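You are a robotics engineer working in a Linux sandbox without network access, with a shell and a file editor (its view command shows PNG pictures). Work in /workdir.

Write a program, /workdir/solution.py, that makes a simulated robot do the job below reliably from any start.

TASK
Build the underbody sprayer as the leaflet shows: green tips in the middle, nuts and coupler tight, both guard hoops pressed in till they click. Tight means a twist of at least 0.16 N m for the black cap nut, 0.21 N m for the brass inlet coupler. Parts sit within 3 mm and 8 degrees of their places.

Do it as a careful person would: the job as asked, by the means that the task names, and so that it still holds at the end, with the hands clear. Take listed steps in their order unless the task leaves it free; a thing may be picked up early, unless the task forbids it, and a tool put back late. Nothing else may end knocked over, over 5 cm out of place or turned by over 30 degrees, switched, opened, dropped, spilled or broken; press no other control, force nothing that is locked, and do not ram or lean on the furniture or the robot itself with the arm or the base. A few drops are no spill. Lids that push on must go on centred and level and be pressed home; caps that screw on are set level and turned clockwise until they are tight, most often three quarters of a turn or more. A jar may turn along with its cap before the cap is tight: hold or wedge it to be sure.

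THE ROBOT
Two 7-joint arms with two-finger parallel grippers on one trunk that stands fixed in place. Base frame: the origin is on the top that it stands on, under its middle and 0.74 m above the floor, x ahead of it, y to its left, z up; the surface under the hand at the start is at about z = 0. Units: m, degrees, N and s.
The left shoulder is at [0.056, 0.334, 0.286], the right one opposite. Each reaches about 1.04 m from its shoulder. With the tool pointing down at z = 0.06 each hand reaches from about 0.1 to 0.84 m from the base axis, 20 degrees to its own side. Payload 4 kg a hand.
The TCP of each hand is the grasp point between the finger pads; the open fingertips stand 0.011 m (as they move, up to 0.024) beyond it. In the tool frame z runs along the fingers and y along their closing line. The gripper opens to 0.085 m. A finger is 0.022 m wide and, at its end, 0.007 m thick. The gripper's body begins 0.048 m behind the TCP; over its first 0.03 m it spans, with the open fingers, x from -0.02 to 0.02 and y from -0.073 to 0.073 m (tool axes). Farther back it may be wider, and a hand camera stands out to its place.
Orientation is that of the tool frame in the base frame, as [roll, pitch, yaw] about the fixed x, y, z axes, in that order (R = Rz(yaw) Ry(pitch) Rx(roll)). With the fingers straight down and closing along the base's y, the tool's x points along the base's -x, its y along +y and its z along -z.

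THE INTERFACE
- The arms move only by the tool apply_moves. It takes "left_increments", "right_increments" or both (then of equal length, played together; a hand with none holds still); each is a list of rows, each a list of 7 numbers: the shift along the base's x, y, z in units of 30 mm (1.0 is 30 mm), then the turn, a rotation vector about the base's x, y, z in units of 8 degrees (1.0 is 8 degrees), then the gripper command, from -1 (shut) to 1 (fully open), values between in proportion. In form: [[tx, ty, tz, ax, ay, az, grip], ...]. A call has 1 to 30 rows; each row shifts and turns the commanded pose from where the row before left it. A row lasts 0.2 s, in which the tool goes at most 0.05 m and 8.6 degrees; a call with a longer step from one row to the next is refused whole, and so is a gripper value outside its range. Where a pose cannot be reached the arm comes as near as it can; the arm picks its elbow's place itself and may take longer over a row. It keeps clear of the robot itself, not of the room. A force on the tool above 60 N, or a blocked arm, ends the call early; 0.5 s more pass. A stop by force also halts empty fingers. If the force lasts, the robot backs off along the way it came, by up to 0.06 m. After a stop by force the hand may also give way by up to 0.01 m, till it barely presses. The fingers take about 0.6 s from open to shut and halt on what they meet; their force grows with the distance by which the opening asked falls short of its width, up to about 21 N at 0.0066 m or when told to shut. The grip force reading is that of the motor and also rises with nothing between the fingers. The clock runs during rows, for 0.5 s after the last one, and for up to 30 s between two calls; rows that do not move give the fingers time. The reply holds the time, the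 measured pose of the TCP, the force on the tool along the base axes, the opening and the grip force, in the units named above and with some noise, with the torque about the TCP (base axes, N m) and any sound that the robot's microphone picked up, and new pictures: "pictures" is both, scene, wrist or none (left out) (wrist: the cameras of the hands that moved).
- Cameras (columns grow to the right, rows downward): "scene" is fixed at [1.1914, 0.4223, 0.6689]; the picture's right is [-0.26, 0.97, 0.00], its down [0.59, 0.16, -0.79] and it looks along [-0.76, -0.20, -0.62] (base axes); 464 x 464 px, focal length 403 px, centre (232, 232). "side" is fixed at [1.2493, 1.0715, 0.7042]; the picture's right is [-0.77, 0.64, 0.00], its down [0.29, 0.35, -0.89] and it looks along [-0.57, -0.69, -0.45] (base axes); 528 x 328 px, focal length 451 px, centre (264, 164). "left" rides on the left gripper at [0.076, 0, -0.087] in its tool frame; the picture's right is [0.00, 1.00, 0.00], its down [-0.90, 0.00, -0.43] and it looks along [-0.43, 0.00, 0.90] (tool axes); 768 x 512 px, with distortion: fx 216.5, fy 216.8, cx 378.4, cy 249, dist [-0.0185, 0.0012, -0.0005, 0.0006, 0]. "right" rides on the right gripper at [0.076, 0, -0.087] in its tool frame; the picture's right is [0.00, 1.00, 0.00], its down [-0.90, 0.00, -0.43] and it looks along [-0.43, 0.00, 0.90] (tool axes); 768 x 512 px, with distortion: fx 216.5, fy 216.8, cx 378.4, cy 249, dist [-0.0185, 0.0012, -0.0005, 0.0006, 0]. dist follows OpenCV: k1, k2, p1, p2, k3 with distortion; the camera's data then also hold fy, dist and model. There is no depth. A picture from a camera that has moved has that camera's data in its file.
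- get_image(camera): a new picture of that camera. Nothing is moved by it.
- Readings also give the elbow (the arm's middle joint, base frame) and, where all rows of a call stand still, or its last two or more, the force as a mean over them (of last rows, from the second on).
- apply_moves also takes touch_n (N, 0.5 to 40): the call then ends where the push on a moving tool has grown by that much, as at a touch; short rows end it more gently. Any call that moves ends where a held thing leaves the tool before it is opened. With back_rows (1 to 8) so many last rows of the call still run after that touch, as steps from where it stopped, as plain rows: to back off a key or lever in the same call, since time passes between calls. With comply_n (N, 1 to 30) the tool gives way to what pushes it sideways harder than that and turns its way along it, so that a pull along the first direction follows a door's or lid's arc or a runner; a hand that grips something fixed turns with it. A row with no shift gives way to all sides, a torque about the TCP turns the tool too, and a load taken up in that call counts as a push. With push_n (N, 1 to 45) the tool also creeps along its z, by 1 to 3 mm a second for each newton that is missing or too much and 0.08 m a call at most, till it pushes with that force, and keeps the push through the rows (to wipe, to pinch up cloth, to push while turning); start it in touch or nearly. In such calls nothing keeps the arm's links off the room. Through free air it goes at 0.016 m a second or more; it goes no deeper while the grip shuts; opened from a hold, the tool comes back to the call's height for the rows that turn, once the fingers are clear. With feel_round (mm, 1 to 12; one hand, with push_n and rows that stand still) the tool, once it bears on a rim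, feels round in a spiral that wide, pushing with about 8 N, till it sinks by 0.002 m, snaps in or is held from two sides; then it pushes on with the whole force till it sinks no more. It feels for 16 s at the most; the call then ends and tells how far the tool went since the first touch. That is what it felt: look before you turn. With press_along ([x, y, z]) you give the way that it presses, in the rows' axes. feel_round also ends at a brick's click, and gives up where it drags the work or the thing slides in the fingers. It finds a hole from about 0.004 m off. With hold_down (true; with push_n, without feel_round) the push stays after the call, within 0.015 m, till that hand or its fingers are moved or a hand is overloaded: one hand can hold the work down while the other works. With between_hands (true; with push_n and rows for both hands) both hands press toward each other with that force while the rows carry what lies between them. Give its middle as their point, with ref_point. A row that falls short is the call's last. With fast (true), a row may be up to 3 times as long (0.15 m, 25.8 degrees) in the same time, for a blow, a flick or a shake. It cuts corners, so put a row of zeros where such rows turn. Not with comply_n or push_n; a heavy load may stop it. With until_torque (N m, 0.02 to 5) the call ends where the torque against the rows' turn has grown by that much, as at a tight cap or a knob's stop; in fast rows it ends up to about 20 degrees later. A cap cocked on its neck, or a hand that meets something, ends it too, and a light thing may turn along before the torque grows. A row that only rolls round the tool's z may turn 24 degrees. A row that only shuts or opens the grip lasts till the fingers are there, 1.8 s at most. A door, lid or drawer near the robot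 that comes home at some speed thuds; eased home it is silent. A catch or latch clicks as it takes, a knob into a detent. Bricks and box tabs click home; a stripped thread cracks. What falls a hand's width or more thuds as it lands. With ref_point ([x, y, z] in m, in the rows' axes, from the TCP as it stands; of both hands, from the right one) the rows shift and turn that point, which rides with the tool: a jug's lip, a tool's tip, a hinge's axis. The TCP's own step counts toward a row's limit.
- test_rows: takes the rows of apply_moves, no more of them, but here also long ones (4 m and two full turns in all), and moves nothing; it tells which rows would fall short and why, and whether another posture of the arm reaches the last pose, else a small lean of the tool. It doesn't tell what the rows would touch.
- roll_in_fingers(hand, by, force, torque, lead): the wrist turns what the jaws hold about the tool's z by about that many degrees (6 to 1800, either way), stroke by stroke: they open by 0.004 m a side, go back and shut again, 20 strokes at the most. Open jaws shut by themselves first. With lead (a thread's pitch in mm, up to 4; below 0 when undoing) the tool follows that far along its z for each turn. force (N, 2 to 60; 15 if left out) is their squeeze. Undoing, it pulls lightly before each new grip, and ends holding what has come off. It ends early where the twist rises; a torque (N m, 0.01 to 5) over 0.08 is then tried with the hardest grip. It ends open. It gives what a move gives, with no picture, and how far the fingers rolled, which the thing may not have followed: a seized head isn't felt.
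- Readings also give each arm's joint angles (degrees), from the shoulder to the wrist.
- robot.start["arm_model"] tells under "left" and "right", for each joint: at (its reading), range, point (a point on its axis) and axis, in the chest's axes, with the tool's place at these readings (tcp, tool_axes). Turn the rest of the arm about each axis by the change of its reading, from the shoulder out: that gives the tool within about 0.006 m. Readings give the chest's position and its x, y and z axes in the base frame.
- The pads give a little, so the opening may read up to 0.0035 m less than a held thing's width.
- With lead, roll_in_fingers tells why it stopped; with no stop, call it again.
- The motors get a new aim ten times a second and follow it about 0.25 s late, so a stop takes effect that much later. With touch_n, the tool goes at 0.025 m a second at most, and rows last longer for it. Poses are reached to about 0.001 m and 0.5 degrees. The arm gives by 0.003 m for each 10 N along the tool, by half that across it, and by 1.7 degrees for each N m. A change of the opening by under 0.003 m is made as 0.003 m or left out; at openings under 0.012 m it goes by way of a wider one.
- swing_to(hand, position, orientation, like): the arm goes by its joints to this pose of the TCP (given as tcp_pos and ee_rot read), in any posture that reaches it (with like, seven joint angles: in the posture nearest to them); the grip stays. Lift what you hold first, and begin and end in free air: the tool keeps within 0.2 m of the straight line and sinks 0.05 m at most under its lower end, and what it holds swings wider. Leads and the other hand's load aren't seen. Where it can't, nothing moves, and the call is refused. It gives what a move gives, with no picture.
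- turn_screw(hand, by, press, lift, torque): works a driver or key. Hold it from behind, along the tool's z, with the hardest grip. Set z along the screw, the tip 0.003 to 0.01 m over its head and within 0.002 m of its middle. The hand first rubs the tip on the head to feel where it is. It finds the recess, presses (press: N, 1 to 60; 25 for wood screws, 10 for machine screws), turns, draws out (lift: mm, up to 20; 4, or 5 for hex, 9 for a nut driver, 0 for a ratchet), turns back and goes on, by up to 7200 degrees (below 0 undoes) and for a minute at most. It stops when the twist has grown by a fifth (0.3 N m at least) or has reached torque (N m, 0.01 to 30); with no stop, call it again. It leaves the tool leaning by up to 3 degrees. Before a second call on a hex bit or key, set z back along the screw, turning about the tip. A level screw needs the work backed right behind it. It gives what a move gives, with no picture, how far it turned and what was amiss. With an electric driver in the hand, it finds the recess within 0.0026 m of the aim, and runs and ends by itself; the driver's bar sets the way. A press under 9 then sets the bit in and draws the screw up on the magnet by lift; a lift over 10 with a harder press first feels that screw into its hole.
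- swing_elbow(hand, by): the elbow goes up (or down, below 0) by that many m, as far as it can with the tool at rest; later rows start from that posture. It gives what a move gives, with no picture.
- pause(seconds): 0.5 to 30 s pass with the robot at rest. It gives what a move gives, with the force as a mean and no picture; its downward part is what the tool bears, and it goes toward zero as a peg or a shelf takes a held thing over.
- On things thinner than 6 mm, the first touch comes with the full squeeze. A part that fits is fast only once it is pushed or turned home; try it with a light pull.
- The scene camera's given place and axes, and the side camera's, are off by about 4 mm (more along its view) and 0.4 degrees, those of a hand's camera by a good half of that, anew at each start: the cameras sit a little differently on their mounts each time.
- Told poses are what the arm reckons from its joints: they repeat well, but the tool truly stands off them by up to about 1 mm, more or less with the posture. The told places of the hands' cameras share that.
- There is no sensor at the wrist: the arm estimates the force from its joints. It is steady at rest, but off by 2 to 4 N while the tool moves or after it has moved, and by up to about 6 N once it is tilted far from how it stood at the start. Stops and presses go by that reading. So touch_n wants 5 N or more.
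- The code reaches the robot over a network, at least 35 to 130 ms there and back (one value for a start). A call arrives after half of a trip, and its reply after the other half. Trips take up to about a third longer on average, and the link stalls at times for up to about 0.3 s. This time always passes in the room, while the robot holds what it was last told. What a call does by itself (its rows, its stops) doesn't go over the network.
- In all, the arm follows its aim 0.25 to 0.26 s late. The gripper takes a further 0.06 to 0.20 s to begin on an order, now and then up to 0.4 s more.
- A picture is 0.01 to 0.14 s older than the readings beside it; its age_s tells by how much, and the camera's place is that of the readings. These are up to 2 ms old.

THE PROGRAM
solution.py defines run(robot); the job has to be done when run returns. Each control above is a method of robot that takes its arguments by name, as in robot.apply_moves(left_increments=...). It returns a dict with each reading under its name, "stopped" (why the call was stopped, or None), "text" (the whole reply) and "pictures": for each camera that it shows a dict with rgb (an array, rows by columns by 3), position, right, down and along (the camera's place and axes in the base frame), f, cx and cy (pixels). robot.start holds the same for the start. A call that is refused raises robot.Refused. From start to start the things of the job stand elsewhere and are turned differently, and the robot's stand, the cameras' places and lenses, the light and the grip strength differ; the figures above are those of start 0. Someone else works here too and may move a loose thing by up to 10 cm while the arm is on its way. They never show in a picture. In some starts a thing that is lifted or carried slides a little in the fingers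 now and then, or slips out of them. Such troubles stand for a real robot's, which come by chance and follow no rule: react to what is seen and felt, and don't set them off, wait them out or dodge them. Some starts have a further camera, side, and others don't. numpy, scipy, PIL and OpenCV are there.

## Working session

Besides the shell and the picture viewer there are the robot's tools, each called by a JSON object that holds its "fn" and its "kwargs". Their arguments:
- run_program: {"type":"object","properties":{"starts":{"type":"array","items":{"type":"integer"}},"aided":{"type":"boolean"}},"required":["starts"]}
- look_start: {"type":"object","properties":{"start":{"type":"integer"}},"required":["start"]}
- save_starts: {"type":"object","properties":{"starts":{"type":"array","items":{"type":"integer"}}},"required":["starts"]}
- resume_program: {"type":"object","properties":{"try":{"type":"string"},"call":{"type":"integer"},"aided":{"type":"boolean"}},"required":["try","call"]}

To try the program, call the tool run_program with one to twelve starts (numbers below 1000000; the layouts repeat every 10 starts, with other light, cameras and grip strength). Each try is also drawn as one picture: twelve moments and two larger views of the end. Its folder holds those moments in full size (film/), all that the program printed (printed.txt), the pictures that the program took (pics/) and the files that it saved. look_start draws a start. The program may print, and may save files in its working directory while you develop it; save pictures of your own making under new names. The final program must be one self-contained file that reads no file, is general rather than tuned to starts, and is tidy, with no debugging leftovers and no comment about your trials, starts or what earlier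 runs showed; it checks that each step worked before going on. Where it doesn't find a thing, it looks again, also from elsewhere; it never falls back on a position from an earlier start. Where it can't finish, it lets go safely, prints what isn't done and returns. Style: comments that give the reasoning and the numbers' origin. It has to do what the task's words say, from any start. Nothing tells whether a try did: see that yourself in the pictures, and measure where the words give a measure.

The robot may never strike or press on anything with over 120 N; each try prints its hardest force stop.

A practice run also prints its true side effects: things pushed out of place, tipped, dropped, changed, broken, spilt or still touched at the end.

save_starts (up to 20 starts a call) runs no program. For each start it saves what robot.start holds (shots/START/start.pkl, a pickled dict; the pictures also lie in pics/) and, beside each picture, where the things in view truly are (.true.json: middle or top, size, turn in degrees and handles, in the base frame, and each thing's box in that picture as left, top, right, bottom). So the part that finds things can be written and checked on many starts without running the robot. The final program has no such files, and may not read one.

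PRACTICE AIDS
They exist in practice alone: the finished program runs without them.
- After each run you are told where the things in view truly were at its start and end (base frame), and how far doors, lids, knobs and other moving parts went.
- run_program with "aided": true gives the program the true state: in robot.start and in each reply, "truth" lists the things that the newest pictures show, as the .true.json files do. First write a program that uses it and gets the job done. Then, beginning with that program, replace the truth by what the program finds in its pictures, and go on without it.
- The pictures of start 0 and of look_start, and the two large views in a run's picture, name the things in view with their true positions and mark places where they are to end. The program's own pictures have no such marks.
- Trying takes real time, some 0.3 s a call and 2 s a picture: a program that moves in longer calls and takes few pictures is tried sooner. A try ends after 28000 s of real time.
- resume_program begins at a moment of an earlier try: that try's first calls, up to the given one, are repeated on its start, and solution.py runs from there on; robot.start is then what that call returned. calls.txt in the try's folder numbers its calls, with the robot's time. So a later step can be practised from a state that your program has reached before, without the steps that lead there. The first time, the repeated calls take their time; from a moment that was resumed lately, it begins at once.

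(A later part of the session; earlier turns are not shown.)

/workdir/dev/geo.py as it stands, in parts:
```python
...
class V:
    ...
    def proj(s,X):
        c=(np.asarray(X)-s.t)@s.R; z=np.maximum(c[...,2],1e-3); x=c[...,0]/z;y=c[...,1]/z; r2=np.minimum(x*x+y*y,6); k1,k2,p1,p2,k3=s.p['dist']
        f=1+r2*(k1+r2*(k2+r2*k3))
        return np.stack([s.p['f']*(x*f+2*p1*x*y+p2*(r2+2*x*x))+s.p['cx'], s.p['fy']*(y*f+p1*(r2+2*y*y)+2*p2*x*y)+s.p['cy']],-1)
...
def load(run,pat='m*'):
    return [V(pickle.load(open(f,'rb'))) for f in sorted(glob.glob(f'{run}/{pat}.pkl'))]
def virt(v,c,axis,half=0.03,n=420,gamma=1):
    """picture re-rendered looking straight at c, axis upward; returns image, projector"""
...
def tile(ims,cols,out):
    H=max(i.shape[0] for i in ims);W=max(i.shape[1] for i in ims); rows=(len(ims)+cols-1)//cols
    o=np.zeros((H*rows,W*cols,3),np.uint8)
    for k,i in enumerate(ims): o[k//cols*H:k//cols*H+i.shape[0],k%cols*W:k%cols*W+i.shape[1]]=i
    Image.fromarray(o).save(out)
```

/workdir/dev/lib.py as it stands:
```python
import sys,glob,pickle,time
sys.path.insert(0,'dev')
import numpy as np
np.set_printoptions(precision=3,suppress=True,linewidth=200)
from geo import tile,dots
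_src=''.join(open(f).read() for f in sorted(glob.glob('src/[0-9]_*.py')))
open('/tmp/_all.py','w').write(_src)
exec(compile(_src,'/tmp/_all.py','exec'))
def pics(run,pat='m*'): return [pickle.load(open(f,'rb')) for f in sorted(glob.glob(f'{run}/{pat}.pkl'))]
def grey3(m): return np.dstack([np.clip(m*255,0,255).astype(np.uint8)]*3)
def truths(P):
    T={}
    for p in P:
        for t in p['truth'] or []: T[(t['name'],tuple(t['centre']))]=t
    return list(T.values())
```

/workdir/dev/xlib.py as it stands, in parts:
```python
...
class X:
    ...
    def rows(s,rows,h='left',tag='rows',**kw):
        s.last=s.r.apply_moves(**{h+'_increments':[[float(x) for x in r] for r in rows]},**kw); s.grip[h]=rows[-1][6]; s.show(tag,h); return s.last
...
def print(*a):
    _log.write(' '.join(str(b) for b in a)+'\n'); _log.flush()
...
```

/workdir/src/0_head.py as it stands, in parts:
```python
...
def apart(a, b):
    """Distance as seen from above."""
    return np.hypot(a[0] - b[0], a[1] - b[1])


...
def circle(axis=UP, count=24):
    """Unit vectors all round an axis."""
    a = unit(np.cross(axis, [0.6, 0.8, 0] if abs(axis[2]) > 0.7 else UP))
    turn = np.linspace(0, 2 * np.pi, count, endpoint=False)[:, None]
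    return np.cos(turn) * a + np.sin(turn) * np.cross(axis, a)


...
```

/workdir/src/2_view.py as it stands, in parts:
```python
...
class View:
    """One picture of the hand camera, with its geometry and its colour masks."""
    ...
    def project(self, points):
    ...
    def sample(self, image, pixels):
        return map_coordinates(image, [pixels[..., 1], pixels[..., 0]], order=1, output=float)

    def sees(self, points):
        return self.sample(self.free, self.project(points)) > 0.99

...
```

View /workdir/v/a.png

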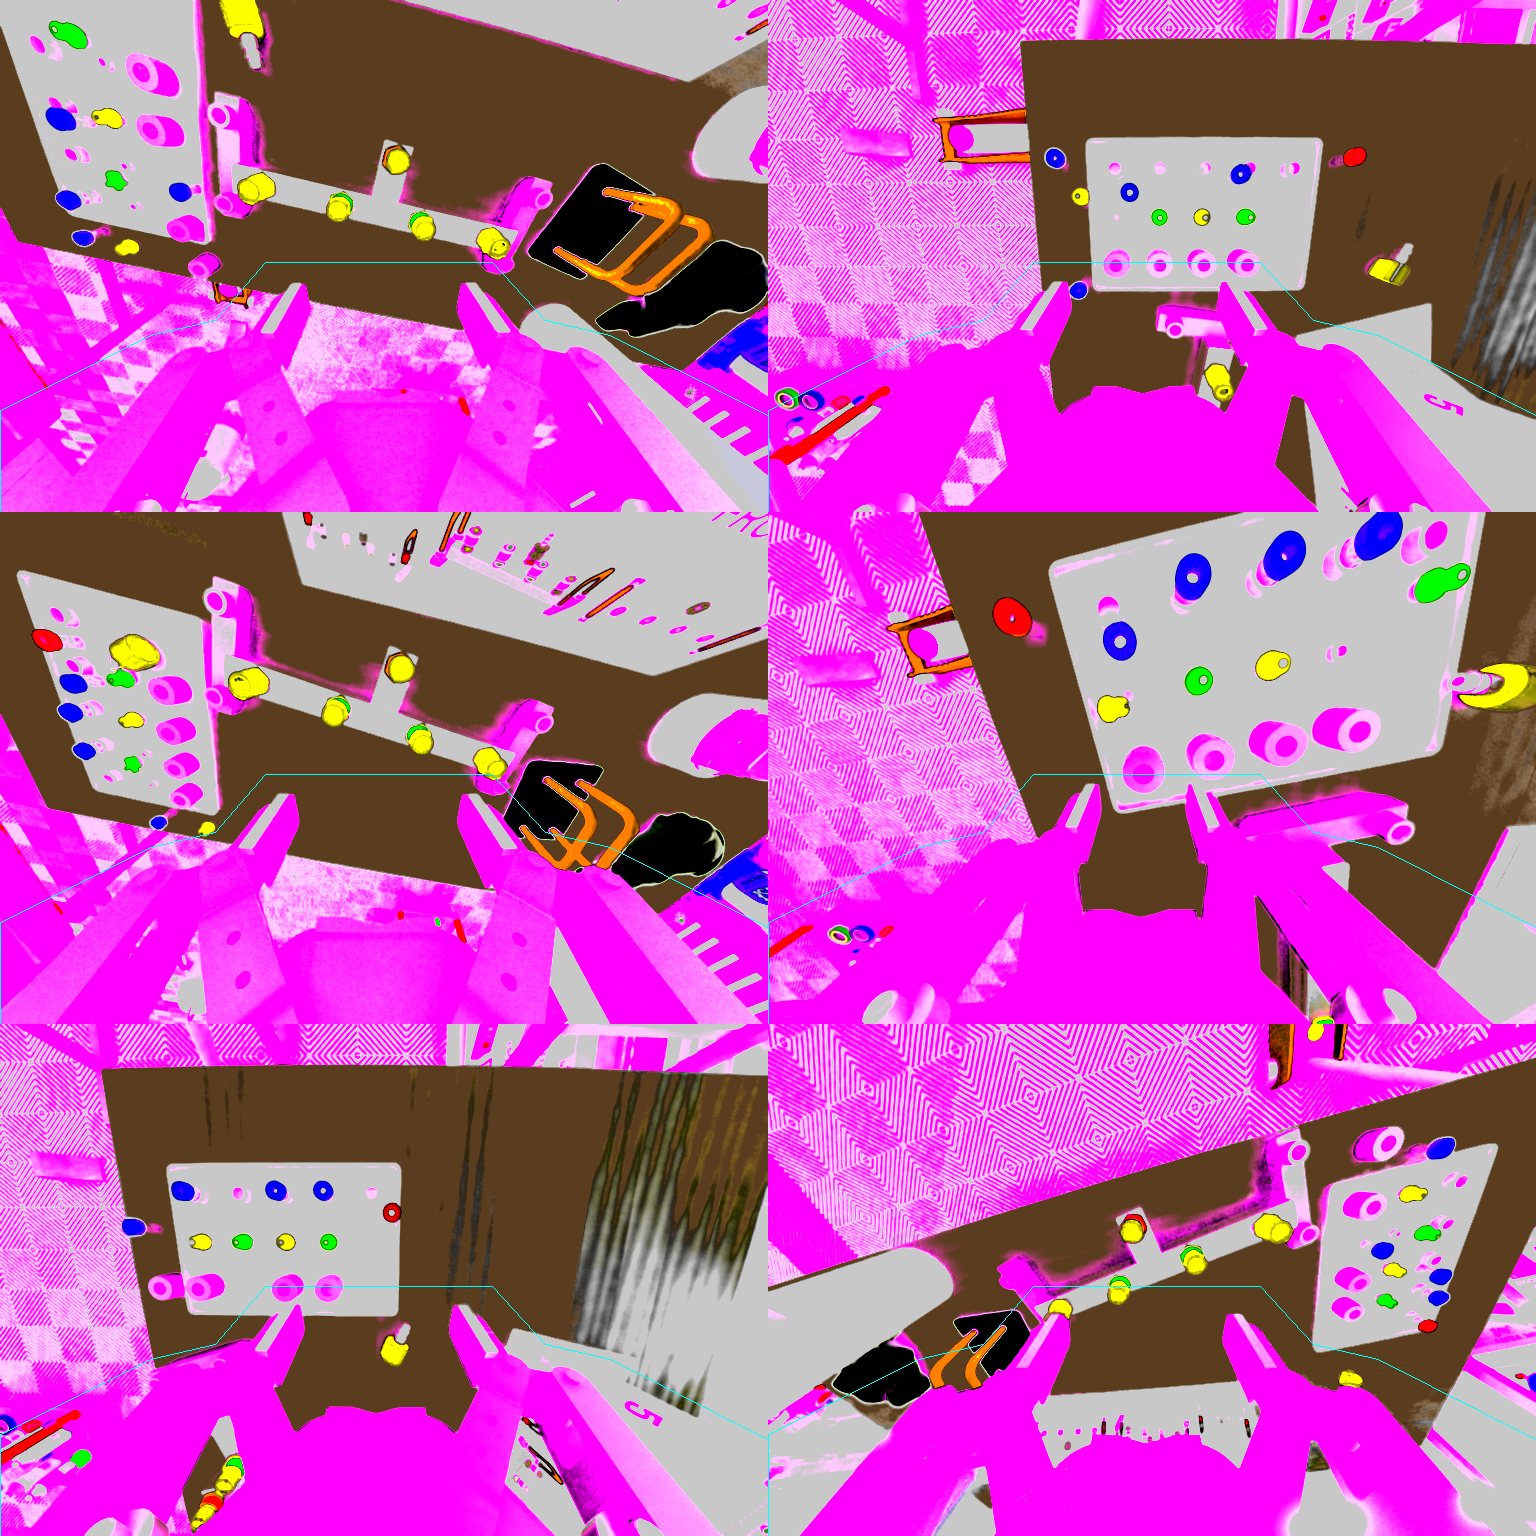

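```bash
cd /workdir; cat > dev/t2.py <<'E'
exec(open('dev/lib.py').read())
for s in range(20,30):
    P=pics(f'runs/006_start{s}'); rows=[]
    for p in P:
        v=View(p,np.zeros(6))
        for t in p['truth']:
            if 'nut' in t['name']:
                c=np.array(t['centre'])
                if not v.sees(c+circle()*.02).all() or apart(c,v.eye)>.8*v.eye[2]: continue
                f=lambda im,r,z: v.sample(im,v.project(c+[0,0,z]+circle()*r))
                h=np.hypot(v.u,v.v)
                rows.append([np.median(f(v.light,.0115,.0125)),np.median(f(h,.0115,.0125)),np.percentile(f(v.light,.021,-.0125),60),np.percentile(f(v.light,.03,-.0125),70),c[2]>.015])
    r=np.array(rows); k=r[:,4]>0
    print(s,'top',np.percentile(r[:,0],[0,50,100]),'chroma',r[:,1].max().round(2),'tray near',np.percentile(r[k,2],[0,50,100]),'ratio',np.percentile(r[k,0]/r[k,3],[0,50,100]))
# tray, rectified
import geo
Vs=geo.load('runs/004_start0'); poses,g,m=pickle.load(open('runs/004_start0/fit.pk','rb'))
print(g,m)
ims=[]
L=[]
for v,(R,t) in zip(Vs,poses):
    v.R,v.t=R,t
print([(i,v.t.round(2).tolist()) for i,v in enumerate(Vs) if v.t[0]>.6])
E
python3 dev/t2.py
```

```text
20 top [0.444 0.506 0.588] chroma 0.03 tray near [0.847 0.889 0.931] ratio [0.527 0.532 0.537]
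21 top [0.466 0.527 0.596] chroma 0.11 tray near [0.646 0.786 0.827] ratio [0.48  0.527 0.591]
22 top [0.57  0.617 0.665] chroma 0.02 tray near [0.758 0.91  1.061] ratio [0.522 0.529 0.536]
23 top [0.475 0.54  0.625] chroma 0.04 tray near [0.831 0.868 0.904] ratio [0.469 0.524 0.618]
24 top [0.542 0.608 0.659] chroma 0.03 tray near [0.801 0.827 0.894] ratio [0.521 0.551 0.624]
25 top [0.58 0.58 0.58] chroma 0.02 tray near [0.917 0.917 0.917] ratio [0.528 0.528 0.528]
26 top [0.386 0.511 0.614] chroma 0.03 tray near [0.872 0.895 0.932] ratio [0.396 0.49  0.532]
27 top [0.497 0.569 0.572] chroma 0.03 tray near [0.767 0.792 0.925] ratio [0.479 0.532 0.563]
28 top [0.447 0.452 0.541] chroma 0.02 tray near [0.86 0.86 0.86] ratio [0.549 0.549 0.549]
29 top [0.47  0.567 0.747] chroma 0.04 tray near [0.808 0.819 0.97 ] ratio [0.5   0.544 0.714]
{'x': np.float64(390.1578437478104), 'y': np.float64(208.88589651194206), 'yaw': np.float64(179.21573668728993), 'p1': np.float64(45.9983750676672), 'p2': np.float64(131.85506238396738), 'py': np.float64(-12.02459174794523), 'iy': np.float64(45.854674070204055), 'pz': np.float64(77.03661577119377), 'rb': np.float64(7.9457788801101685), 'sx': np.float64(177.8088430566009), 'sy': np.float64(45.07895508763401), 'sz': np.float64(42.383265899893246), 'rs': np.float64(5.844988678448413), 'rso': np.float64(11.218363301679851), 'fz': np.float64(29.0260019810704), 'fl': np.float64(65.71392426582396), 'fw': np.float64(12.82626909636811), 'szo': np.float64(43.212492391969455), 'fx': np.float64(177.79009059135092)} [ 1.89  -0.035 -2.071 -1.31  -2.048 -0.252]
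[(18, [0.66, 0.05, 0.21]), (19, [0.65, 0.04, 0.15]), (20, [0.61, 0.1, 0.15]), (22, [0.64, 0.17, 0.21]), (23, [0.74, 0.12, 0.16]), (24, [0.77, 0.12, 0.17]), (25, [0.77, 0.02, 0.17]), (26, [0.77, 0.27, 0.17]), (27, [0.77, 0.33, 0.17]), (28, [0.72, 0.41, 0.15]), (29, [0.7, 0.41, 0.1]), (30, [0.74, 0.17, 0.25]), (31, [0.7, 0.17, 0.31])]
```

```bash
cd /workdir; cat > dev/t3.py <<'E'
import sys; sys.path.insert(0,'dev')
from geo import *
Vs=load('runs/004_start0'); poses,g,m=pickle.load(open('runs/004_start0/fit.pk','rb'))
for v,(R,t) in zip(Vs,poses): v.R,v.t=R,t
def rect(v,z,x0=.61,x1=.83,y0=.02,y1=.32,s=.0004):
    X,Y=np.meshgrid(np.arange(x1,x0,-s),np.arange(y1,y0,-s),indexing='ij'); uv=v.proj(np.dstack([X,Y,X*0+z])).astype(np.float32)
    im=cv2.remap(v.rgb,uv[...,0],uv[...,1],cv2.INTER_CUBIC)
    return im
def grid(im,x1=.83,y1=.32,s=.0004):
    for k in range(0,31): cv2.line(im,(k*25,0),(k*25,8 if k%5 else 20),(255,0,0)); cv2.line(im,(0,k*25),(8 if k%5 else 20,k*25),(255,0,0))
    return im
ims=[]
for z in (.007,.009,.011,.013):
    ims.append(grid((np.mean([rect(Vs[i],z) for i in (30,27,25)],0)).astype(np.uint8)))
tile(ims,2,'v/a.png')
ims=[virt(Vs[i],c,[0,0,1],.03,400)[0] for i,c in ((29,[.778,.274,.01]),(27,[.778,.118,.01]),(23,[.722,.118,.01]),(25,[.722,.118,.01]),(29,[.7,.305,.005]),(25,[.8,.16,.005]),(19,[.565,.037,.016]),(20,[.565,.037,.016]))]
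for im in ims:
    for k in range(12): cv2.line(im,(0,int(k*33.33)),(10,int(k*33.33)),(255,0,0))
tile(ims,4,'v/b.png')
E
python3 dev/t3.py
```

```text
(no output)
```

View /workdir/v/a.png

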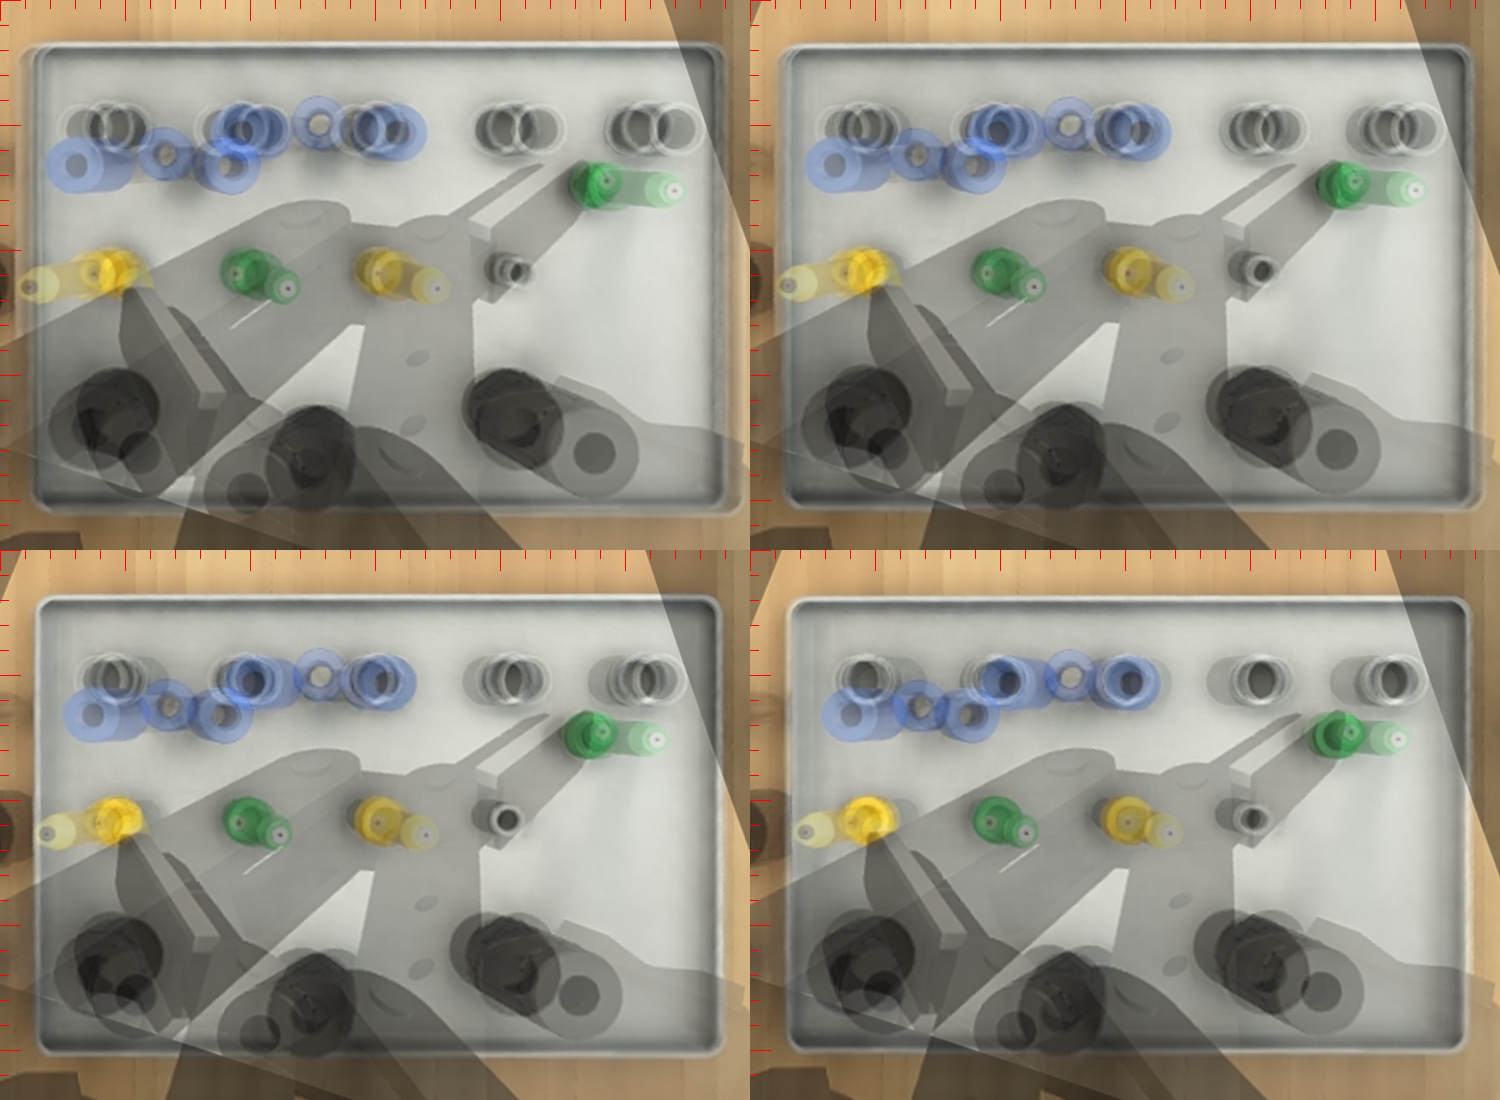

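View /workdir/v/b.png

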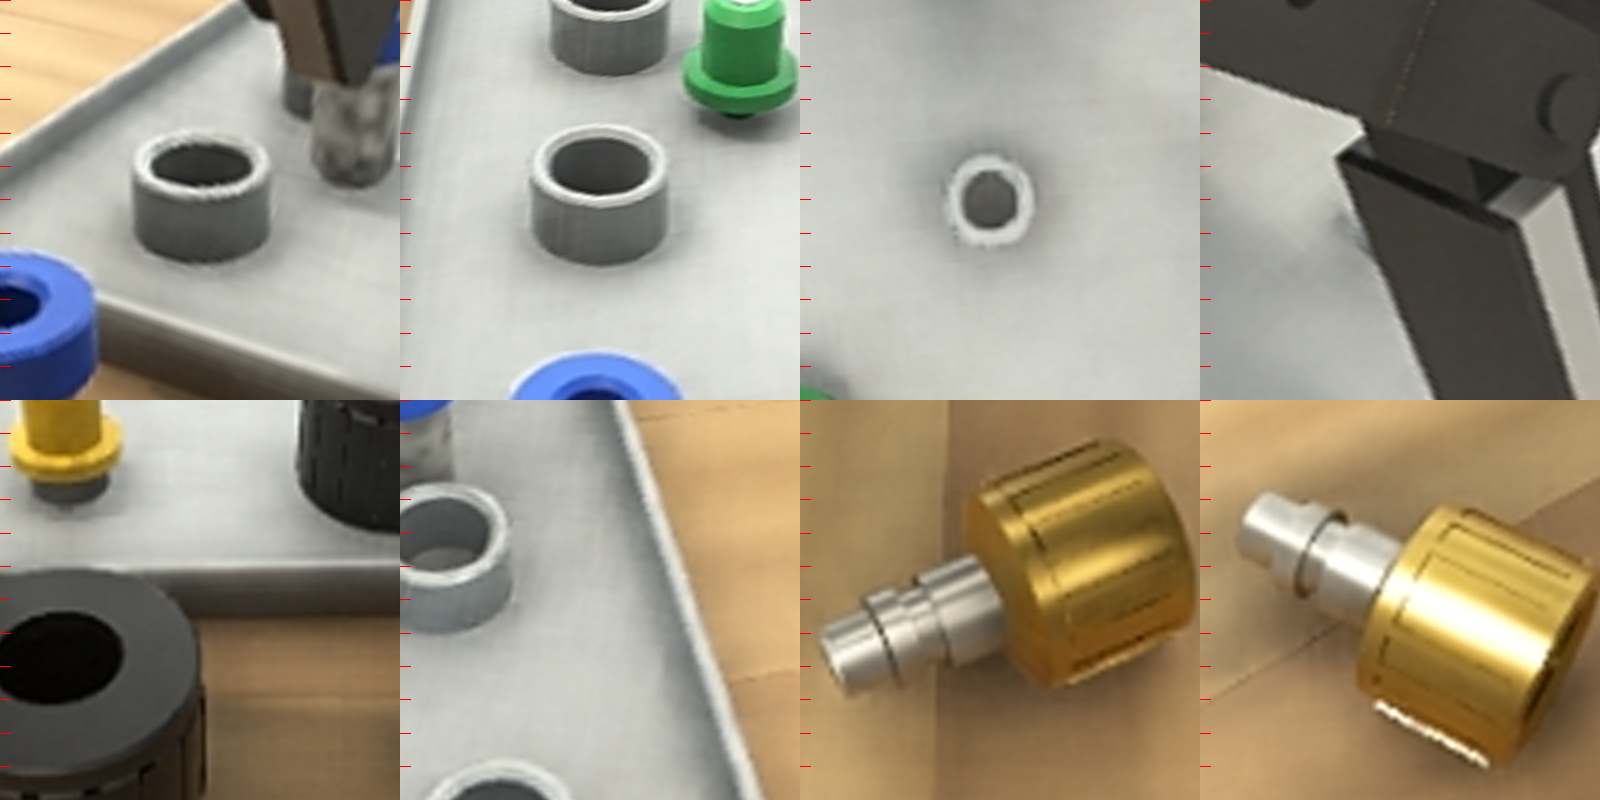

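```bash
cd /workdir; ls; ls src dev runs; cat src/0_head.py src/2_view.py
```

```text
dev
pics
runs
shots
solution.py
src
start0
truth_list.py
v
dev:
a_arm_old.py
ba.py
col.py
e1.py
e2.py
e3.py
e4.py
e5.py
e6.py
fitbar.py
geo.py
lg.sh
lib.py
lie.py
mont.py
mv.py
t1.py
t2.py
t3.py
xlib.py

runs:
002_start6
003_start0
004_start0
005_start0
006_start20
006_start21
006_start22
006_start23
006_start24
006_start25
006_start26
006_start27
006_start28
006_start29
007_start0
008_start0

src:
0_head.py
2_view.py
"""Builds the underbody sprayer: strainers, tips, nuts and coupler, guard hoops.

The left arm does all of it and sees through its hand camera. Every part is looked at from
straight above just before it is taken, every seat just before and after it is filled.
Lengths are in metres and angles in degrees; tables of sizes are in millimetres.
"""
from dataclasses import dataclass, field, replace

import cv2
import numpy as np
from scipy.ndimage import map_coordinates
from scipy.optimize import least_squares
from scipy.spatial.transform import Rotation

MM = 0.001
UP = np.array([0.0, 0.0, 1.0])


class Trouble(Exception):
    """A step did not work; the message says how."""


def wrap(angle):
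    return (angle + 180) % 360 - 180


def heading(yaw):
    return np.array([np.cos(np.radians(yaw)), np.sin(np.radians(yaw)), 0.0])


def azimuth(vector):
    return np.degrees(np.arctan2(vector[1], vector[0]))


def unit(vector):
    return vector / np.linalg.norm(vector)


def apart(a, b):
    """Distance as seen from above."""
    return np.hypot(a[0] - b[0], a[1] - b[1])


def ramp(value, zero, one):
    return np.clip((value - zero) / (one - zero), 0, 1)


def placed(points, place):
    """Points of a thing that stands on the table at place = (x, y, yaw)."""
    ahead, left = heading(place[2]), heading(place[2] + 90)
    return np.asarray(points, float) @ np.array([ahead, left, UP]) + [place[0], place[1], 0]


def circle(axis=UP, count=24):
    """Unit vectors all round an axis."""
    a = unit(np.cross(axis, [0.6, 0.8, 0] if abs(axis[2]) > 0.7 else UP))
    turn = np.linspace(0, 2 * np.pi, count, endpoint=False)[:, None]
    return np.cos(turn) * a + np.sin(turn) * np.cross(axis, a)


def rot(yaw, tilt=0.0, roll=0.0):
    """Tool axes. Yaw points to the camera's side; with tilt > 0 the fingers lean that way."""
    return Rotation.from_euler('xyz', [180 + roll, -tilt, yaw], degrees=True).as_matrix()


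# ---------------------------------------------------------------- pictures

# The gripper hides the picture below this line, at any opening.
GRIPPER_OUTLINE = np.array([(0, 512), (0, 410), (150, 335), (215, 320), (265, 262), (492, 262),
                            (545, 320), (610, 335), (768, 415), (768, 512)], np.int32)
WOOD = np.array([0.16, -0.28])   # log(red/green), log(blue/green) of the top under neutral light


class View:
    """One picture of the hand camera, with its geometry and its colour masks."""

    def __init__(self, picture, mount):
        self.picture = picture
        self.masks = {}
        self.free = np.ones(picture['rgb'].shape[:2], np.uint8)
        cv2.fillPoly(self.free, [GRIPPER_OUTLINE], 0)
        self.free[:3] = self.free[:, :3] = self.free[:, -3:] = 0
        axes = np.array([picture['right'], picture['down'], picture['along']]).T
        self.told_axes = Rotation.from_matrix(axes).as_matrix()
        self.aim(mount)

        # The wooden top fills much of every picture, so it sets white balance and exposure.
        rgb = cv2.GaussianBlur(picture['rgb'].astype(np.float32), (0, 0), 0.6)
        red, green, blue = cv2.split(rgb + 8)
        u, v = np.log(red / green), np.log(blue / green)
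        wood = (abs(u - 0.25) < 0.19) & (abs(v + 0.45) < 0.27) & (green > 80) & (red < 255)
        if wood.sum() < 3000:
            wood = np.ones_like(wood)
        self.u = u - np.median(u[wood]) + WOOD[0]
        self.v = v - np.median(v[wood]) + WOOD[1]
        self.light = (red + green + blue) / (3 * np.median(green[wood]))

    def aim(self, mount, shift=np.zeros(3)):
        """Corrects the told place by the mount's error (mm and mrad, in the camera's axes)."""
        self.axes = self.told_axes @ Rotation.from_rotvec(mount[3:] / 1000).as_matrix()
        self.eye = self.picture['position'] + self.told_axes @ mount[:3] * MM + shift

    def project(self, points):
        lens = self.picture
        k1, k2, p1, p2, k3 = lens['dist']
        local = (points - self.eye) @ self.axes
        depth = np.maximum(local[..., 2], 0.001)
        x, y = local[..., 0] / depth, local[..., 1] / depth
        r2 = np.minimum(x * x + y * y, 6)
        bend = 1 + r2 * (k1 + r2 * (k2 + r2 * k3))
        column = x * bend + 2 * p1 * x * y + p2 * (r2 + 2 * x * x)
        row = y * bend + 2 * p2 * x * y + p1 * (r2 + 2 * y * y)
        return np.stack([lens['f'] * column + lens['cx'], lens['fy'] * row + lens['cy']], -1)

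    def sample(self, image, pixels):
        return map_coordinates(image, [pixels[..., 1], pixels[..., 0]], order=1, output=float)

    def sees(self, points):
        return self.sample(self.free, self.project(points)) > 0.99

    def mask(self, colour):
        """How far each pixel has the colour, 0 to 1; each ramp lies between it and the wood."""
        if colour not in self.masks:
            u, v, light = self.u, self.v, self.light
            grey = lambda: ramp(np.hypot(u, v), 0.24, 0.12)
            golden = lambda: ramp(-v - 1.2 * u, 0.16, 0.42) * ramp(u, -0.25, -0.1)
            rules = {
                'blue': lambda: ramp(v, 0.08, 0.36),
                'red': lambda: ramp(u + 0.8 * v, 0.15, 0.55),
                'green': lambda: ramp(np.minimum(-u, -2 * v), 0.08, 0.45),
                'yellow': golden,
                'brass': lambda: ramp(-v - 1.2 * u, 0.14, 0.3) * ramp(u, -0.25, -0.1),
                'orange': lambda: ramp(u, 0.22, 0.42) * ramp(-v, 0.2, 0.35) * ramp(light, 0.35, 0.5),
                'black': lambda: ramp(light, 0.72, 0.45) * ramp(np.hypot(u, v), 0.45, 0.3),
                'grey': lambda: grey() * ramp(light, 0.4, 0.6),
                'wood': lambda: (ramp(np.hypot(u - WOOD[0], (v - WOOD[1]) * 0.7), 0.13, 0.09)
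                                 * ramp(light, 0.4, 0.55)),
                'light': lambda: light,
            }
            self.masks[colour] = rules[colour]().astype(np.float32)
        return self.masks[colour]


# Maps of the table have square cells and cover what the arm can reach.
CELL = 0.003
MAP_X, MAP_Y = np.arange(-0.2, 1.0, CELL), np.arange(-0.4, 0.6, CELL)
MAP = np.stack(np.meshgrid(MAP_X, MAP_Y, indexing='ij'), -1)


def layers(views, colour, height):
    """Each view's mask laid on the level at that height, and where the view sees that level."""
    points = np.dstack([MAP, np.full(MAP.shape[:2], height)])
    values, seen = [], []
    for view in views:
        pixels = view.project(points).astype(np.float32)
        values.append(cv2.remap(view.mask(colour), pixels, None, cv2.INTER_LINEAR))
        seen.append(cv2.remap(view.free, pixels, None, cv2.INTER_NEAREST))
    return np.array(values), np.array(seen)


def level_map(views, colour, height):
    """The mean over the views: only things at that height fall on the same cells in all."""
    values, seen = layers(views, colour, height)
    return (values * seen).sum(0) / np.maximum(seen.sum(0, dtype=np.float32), 1)
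```

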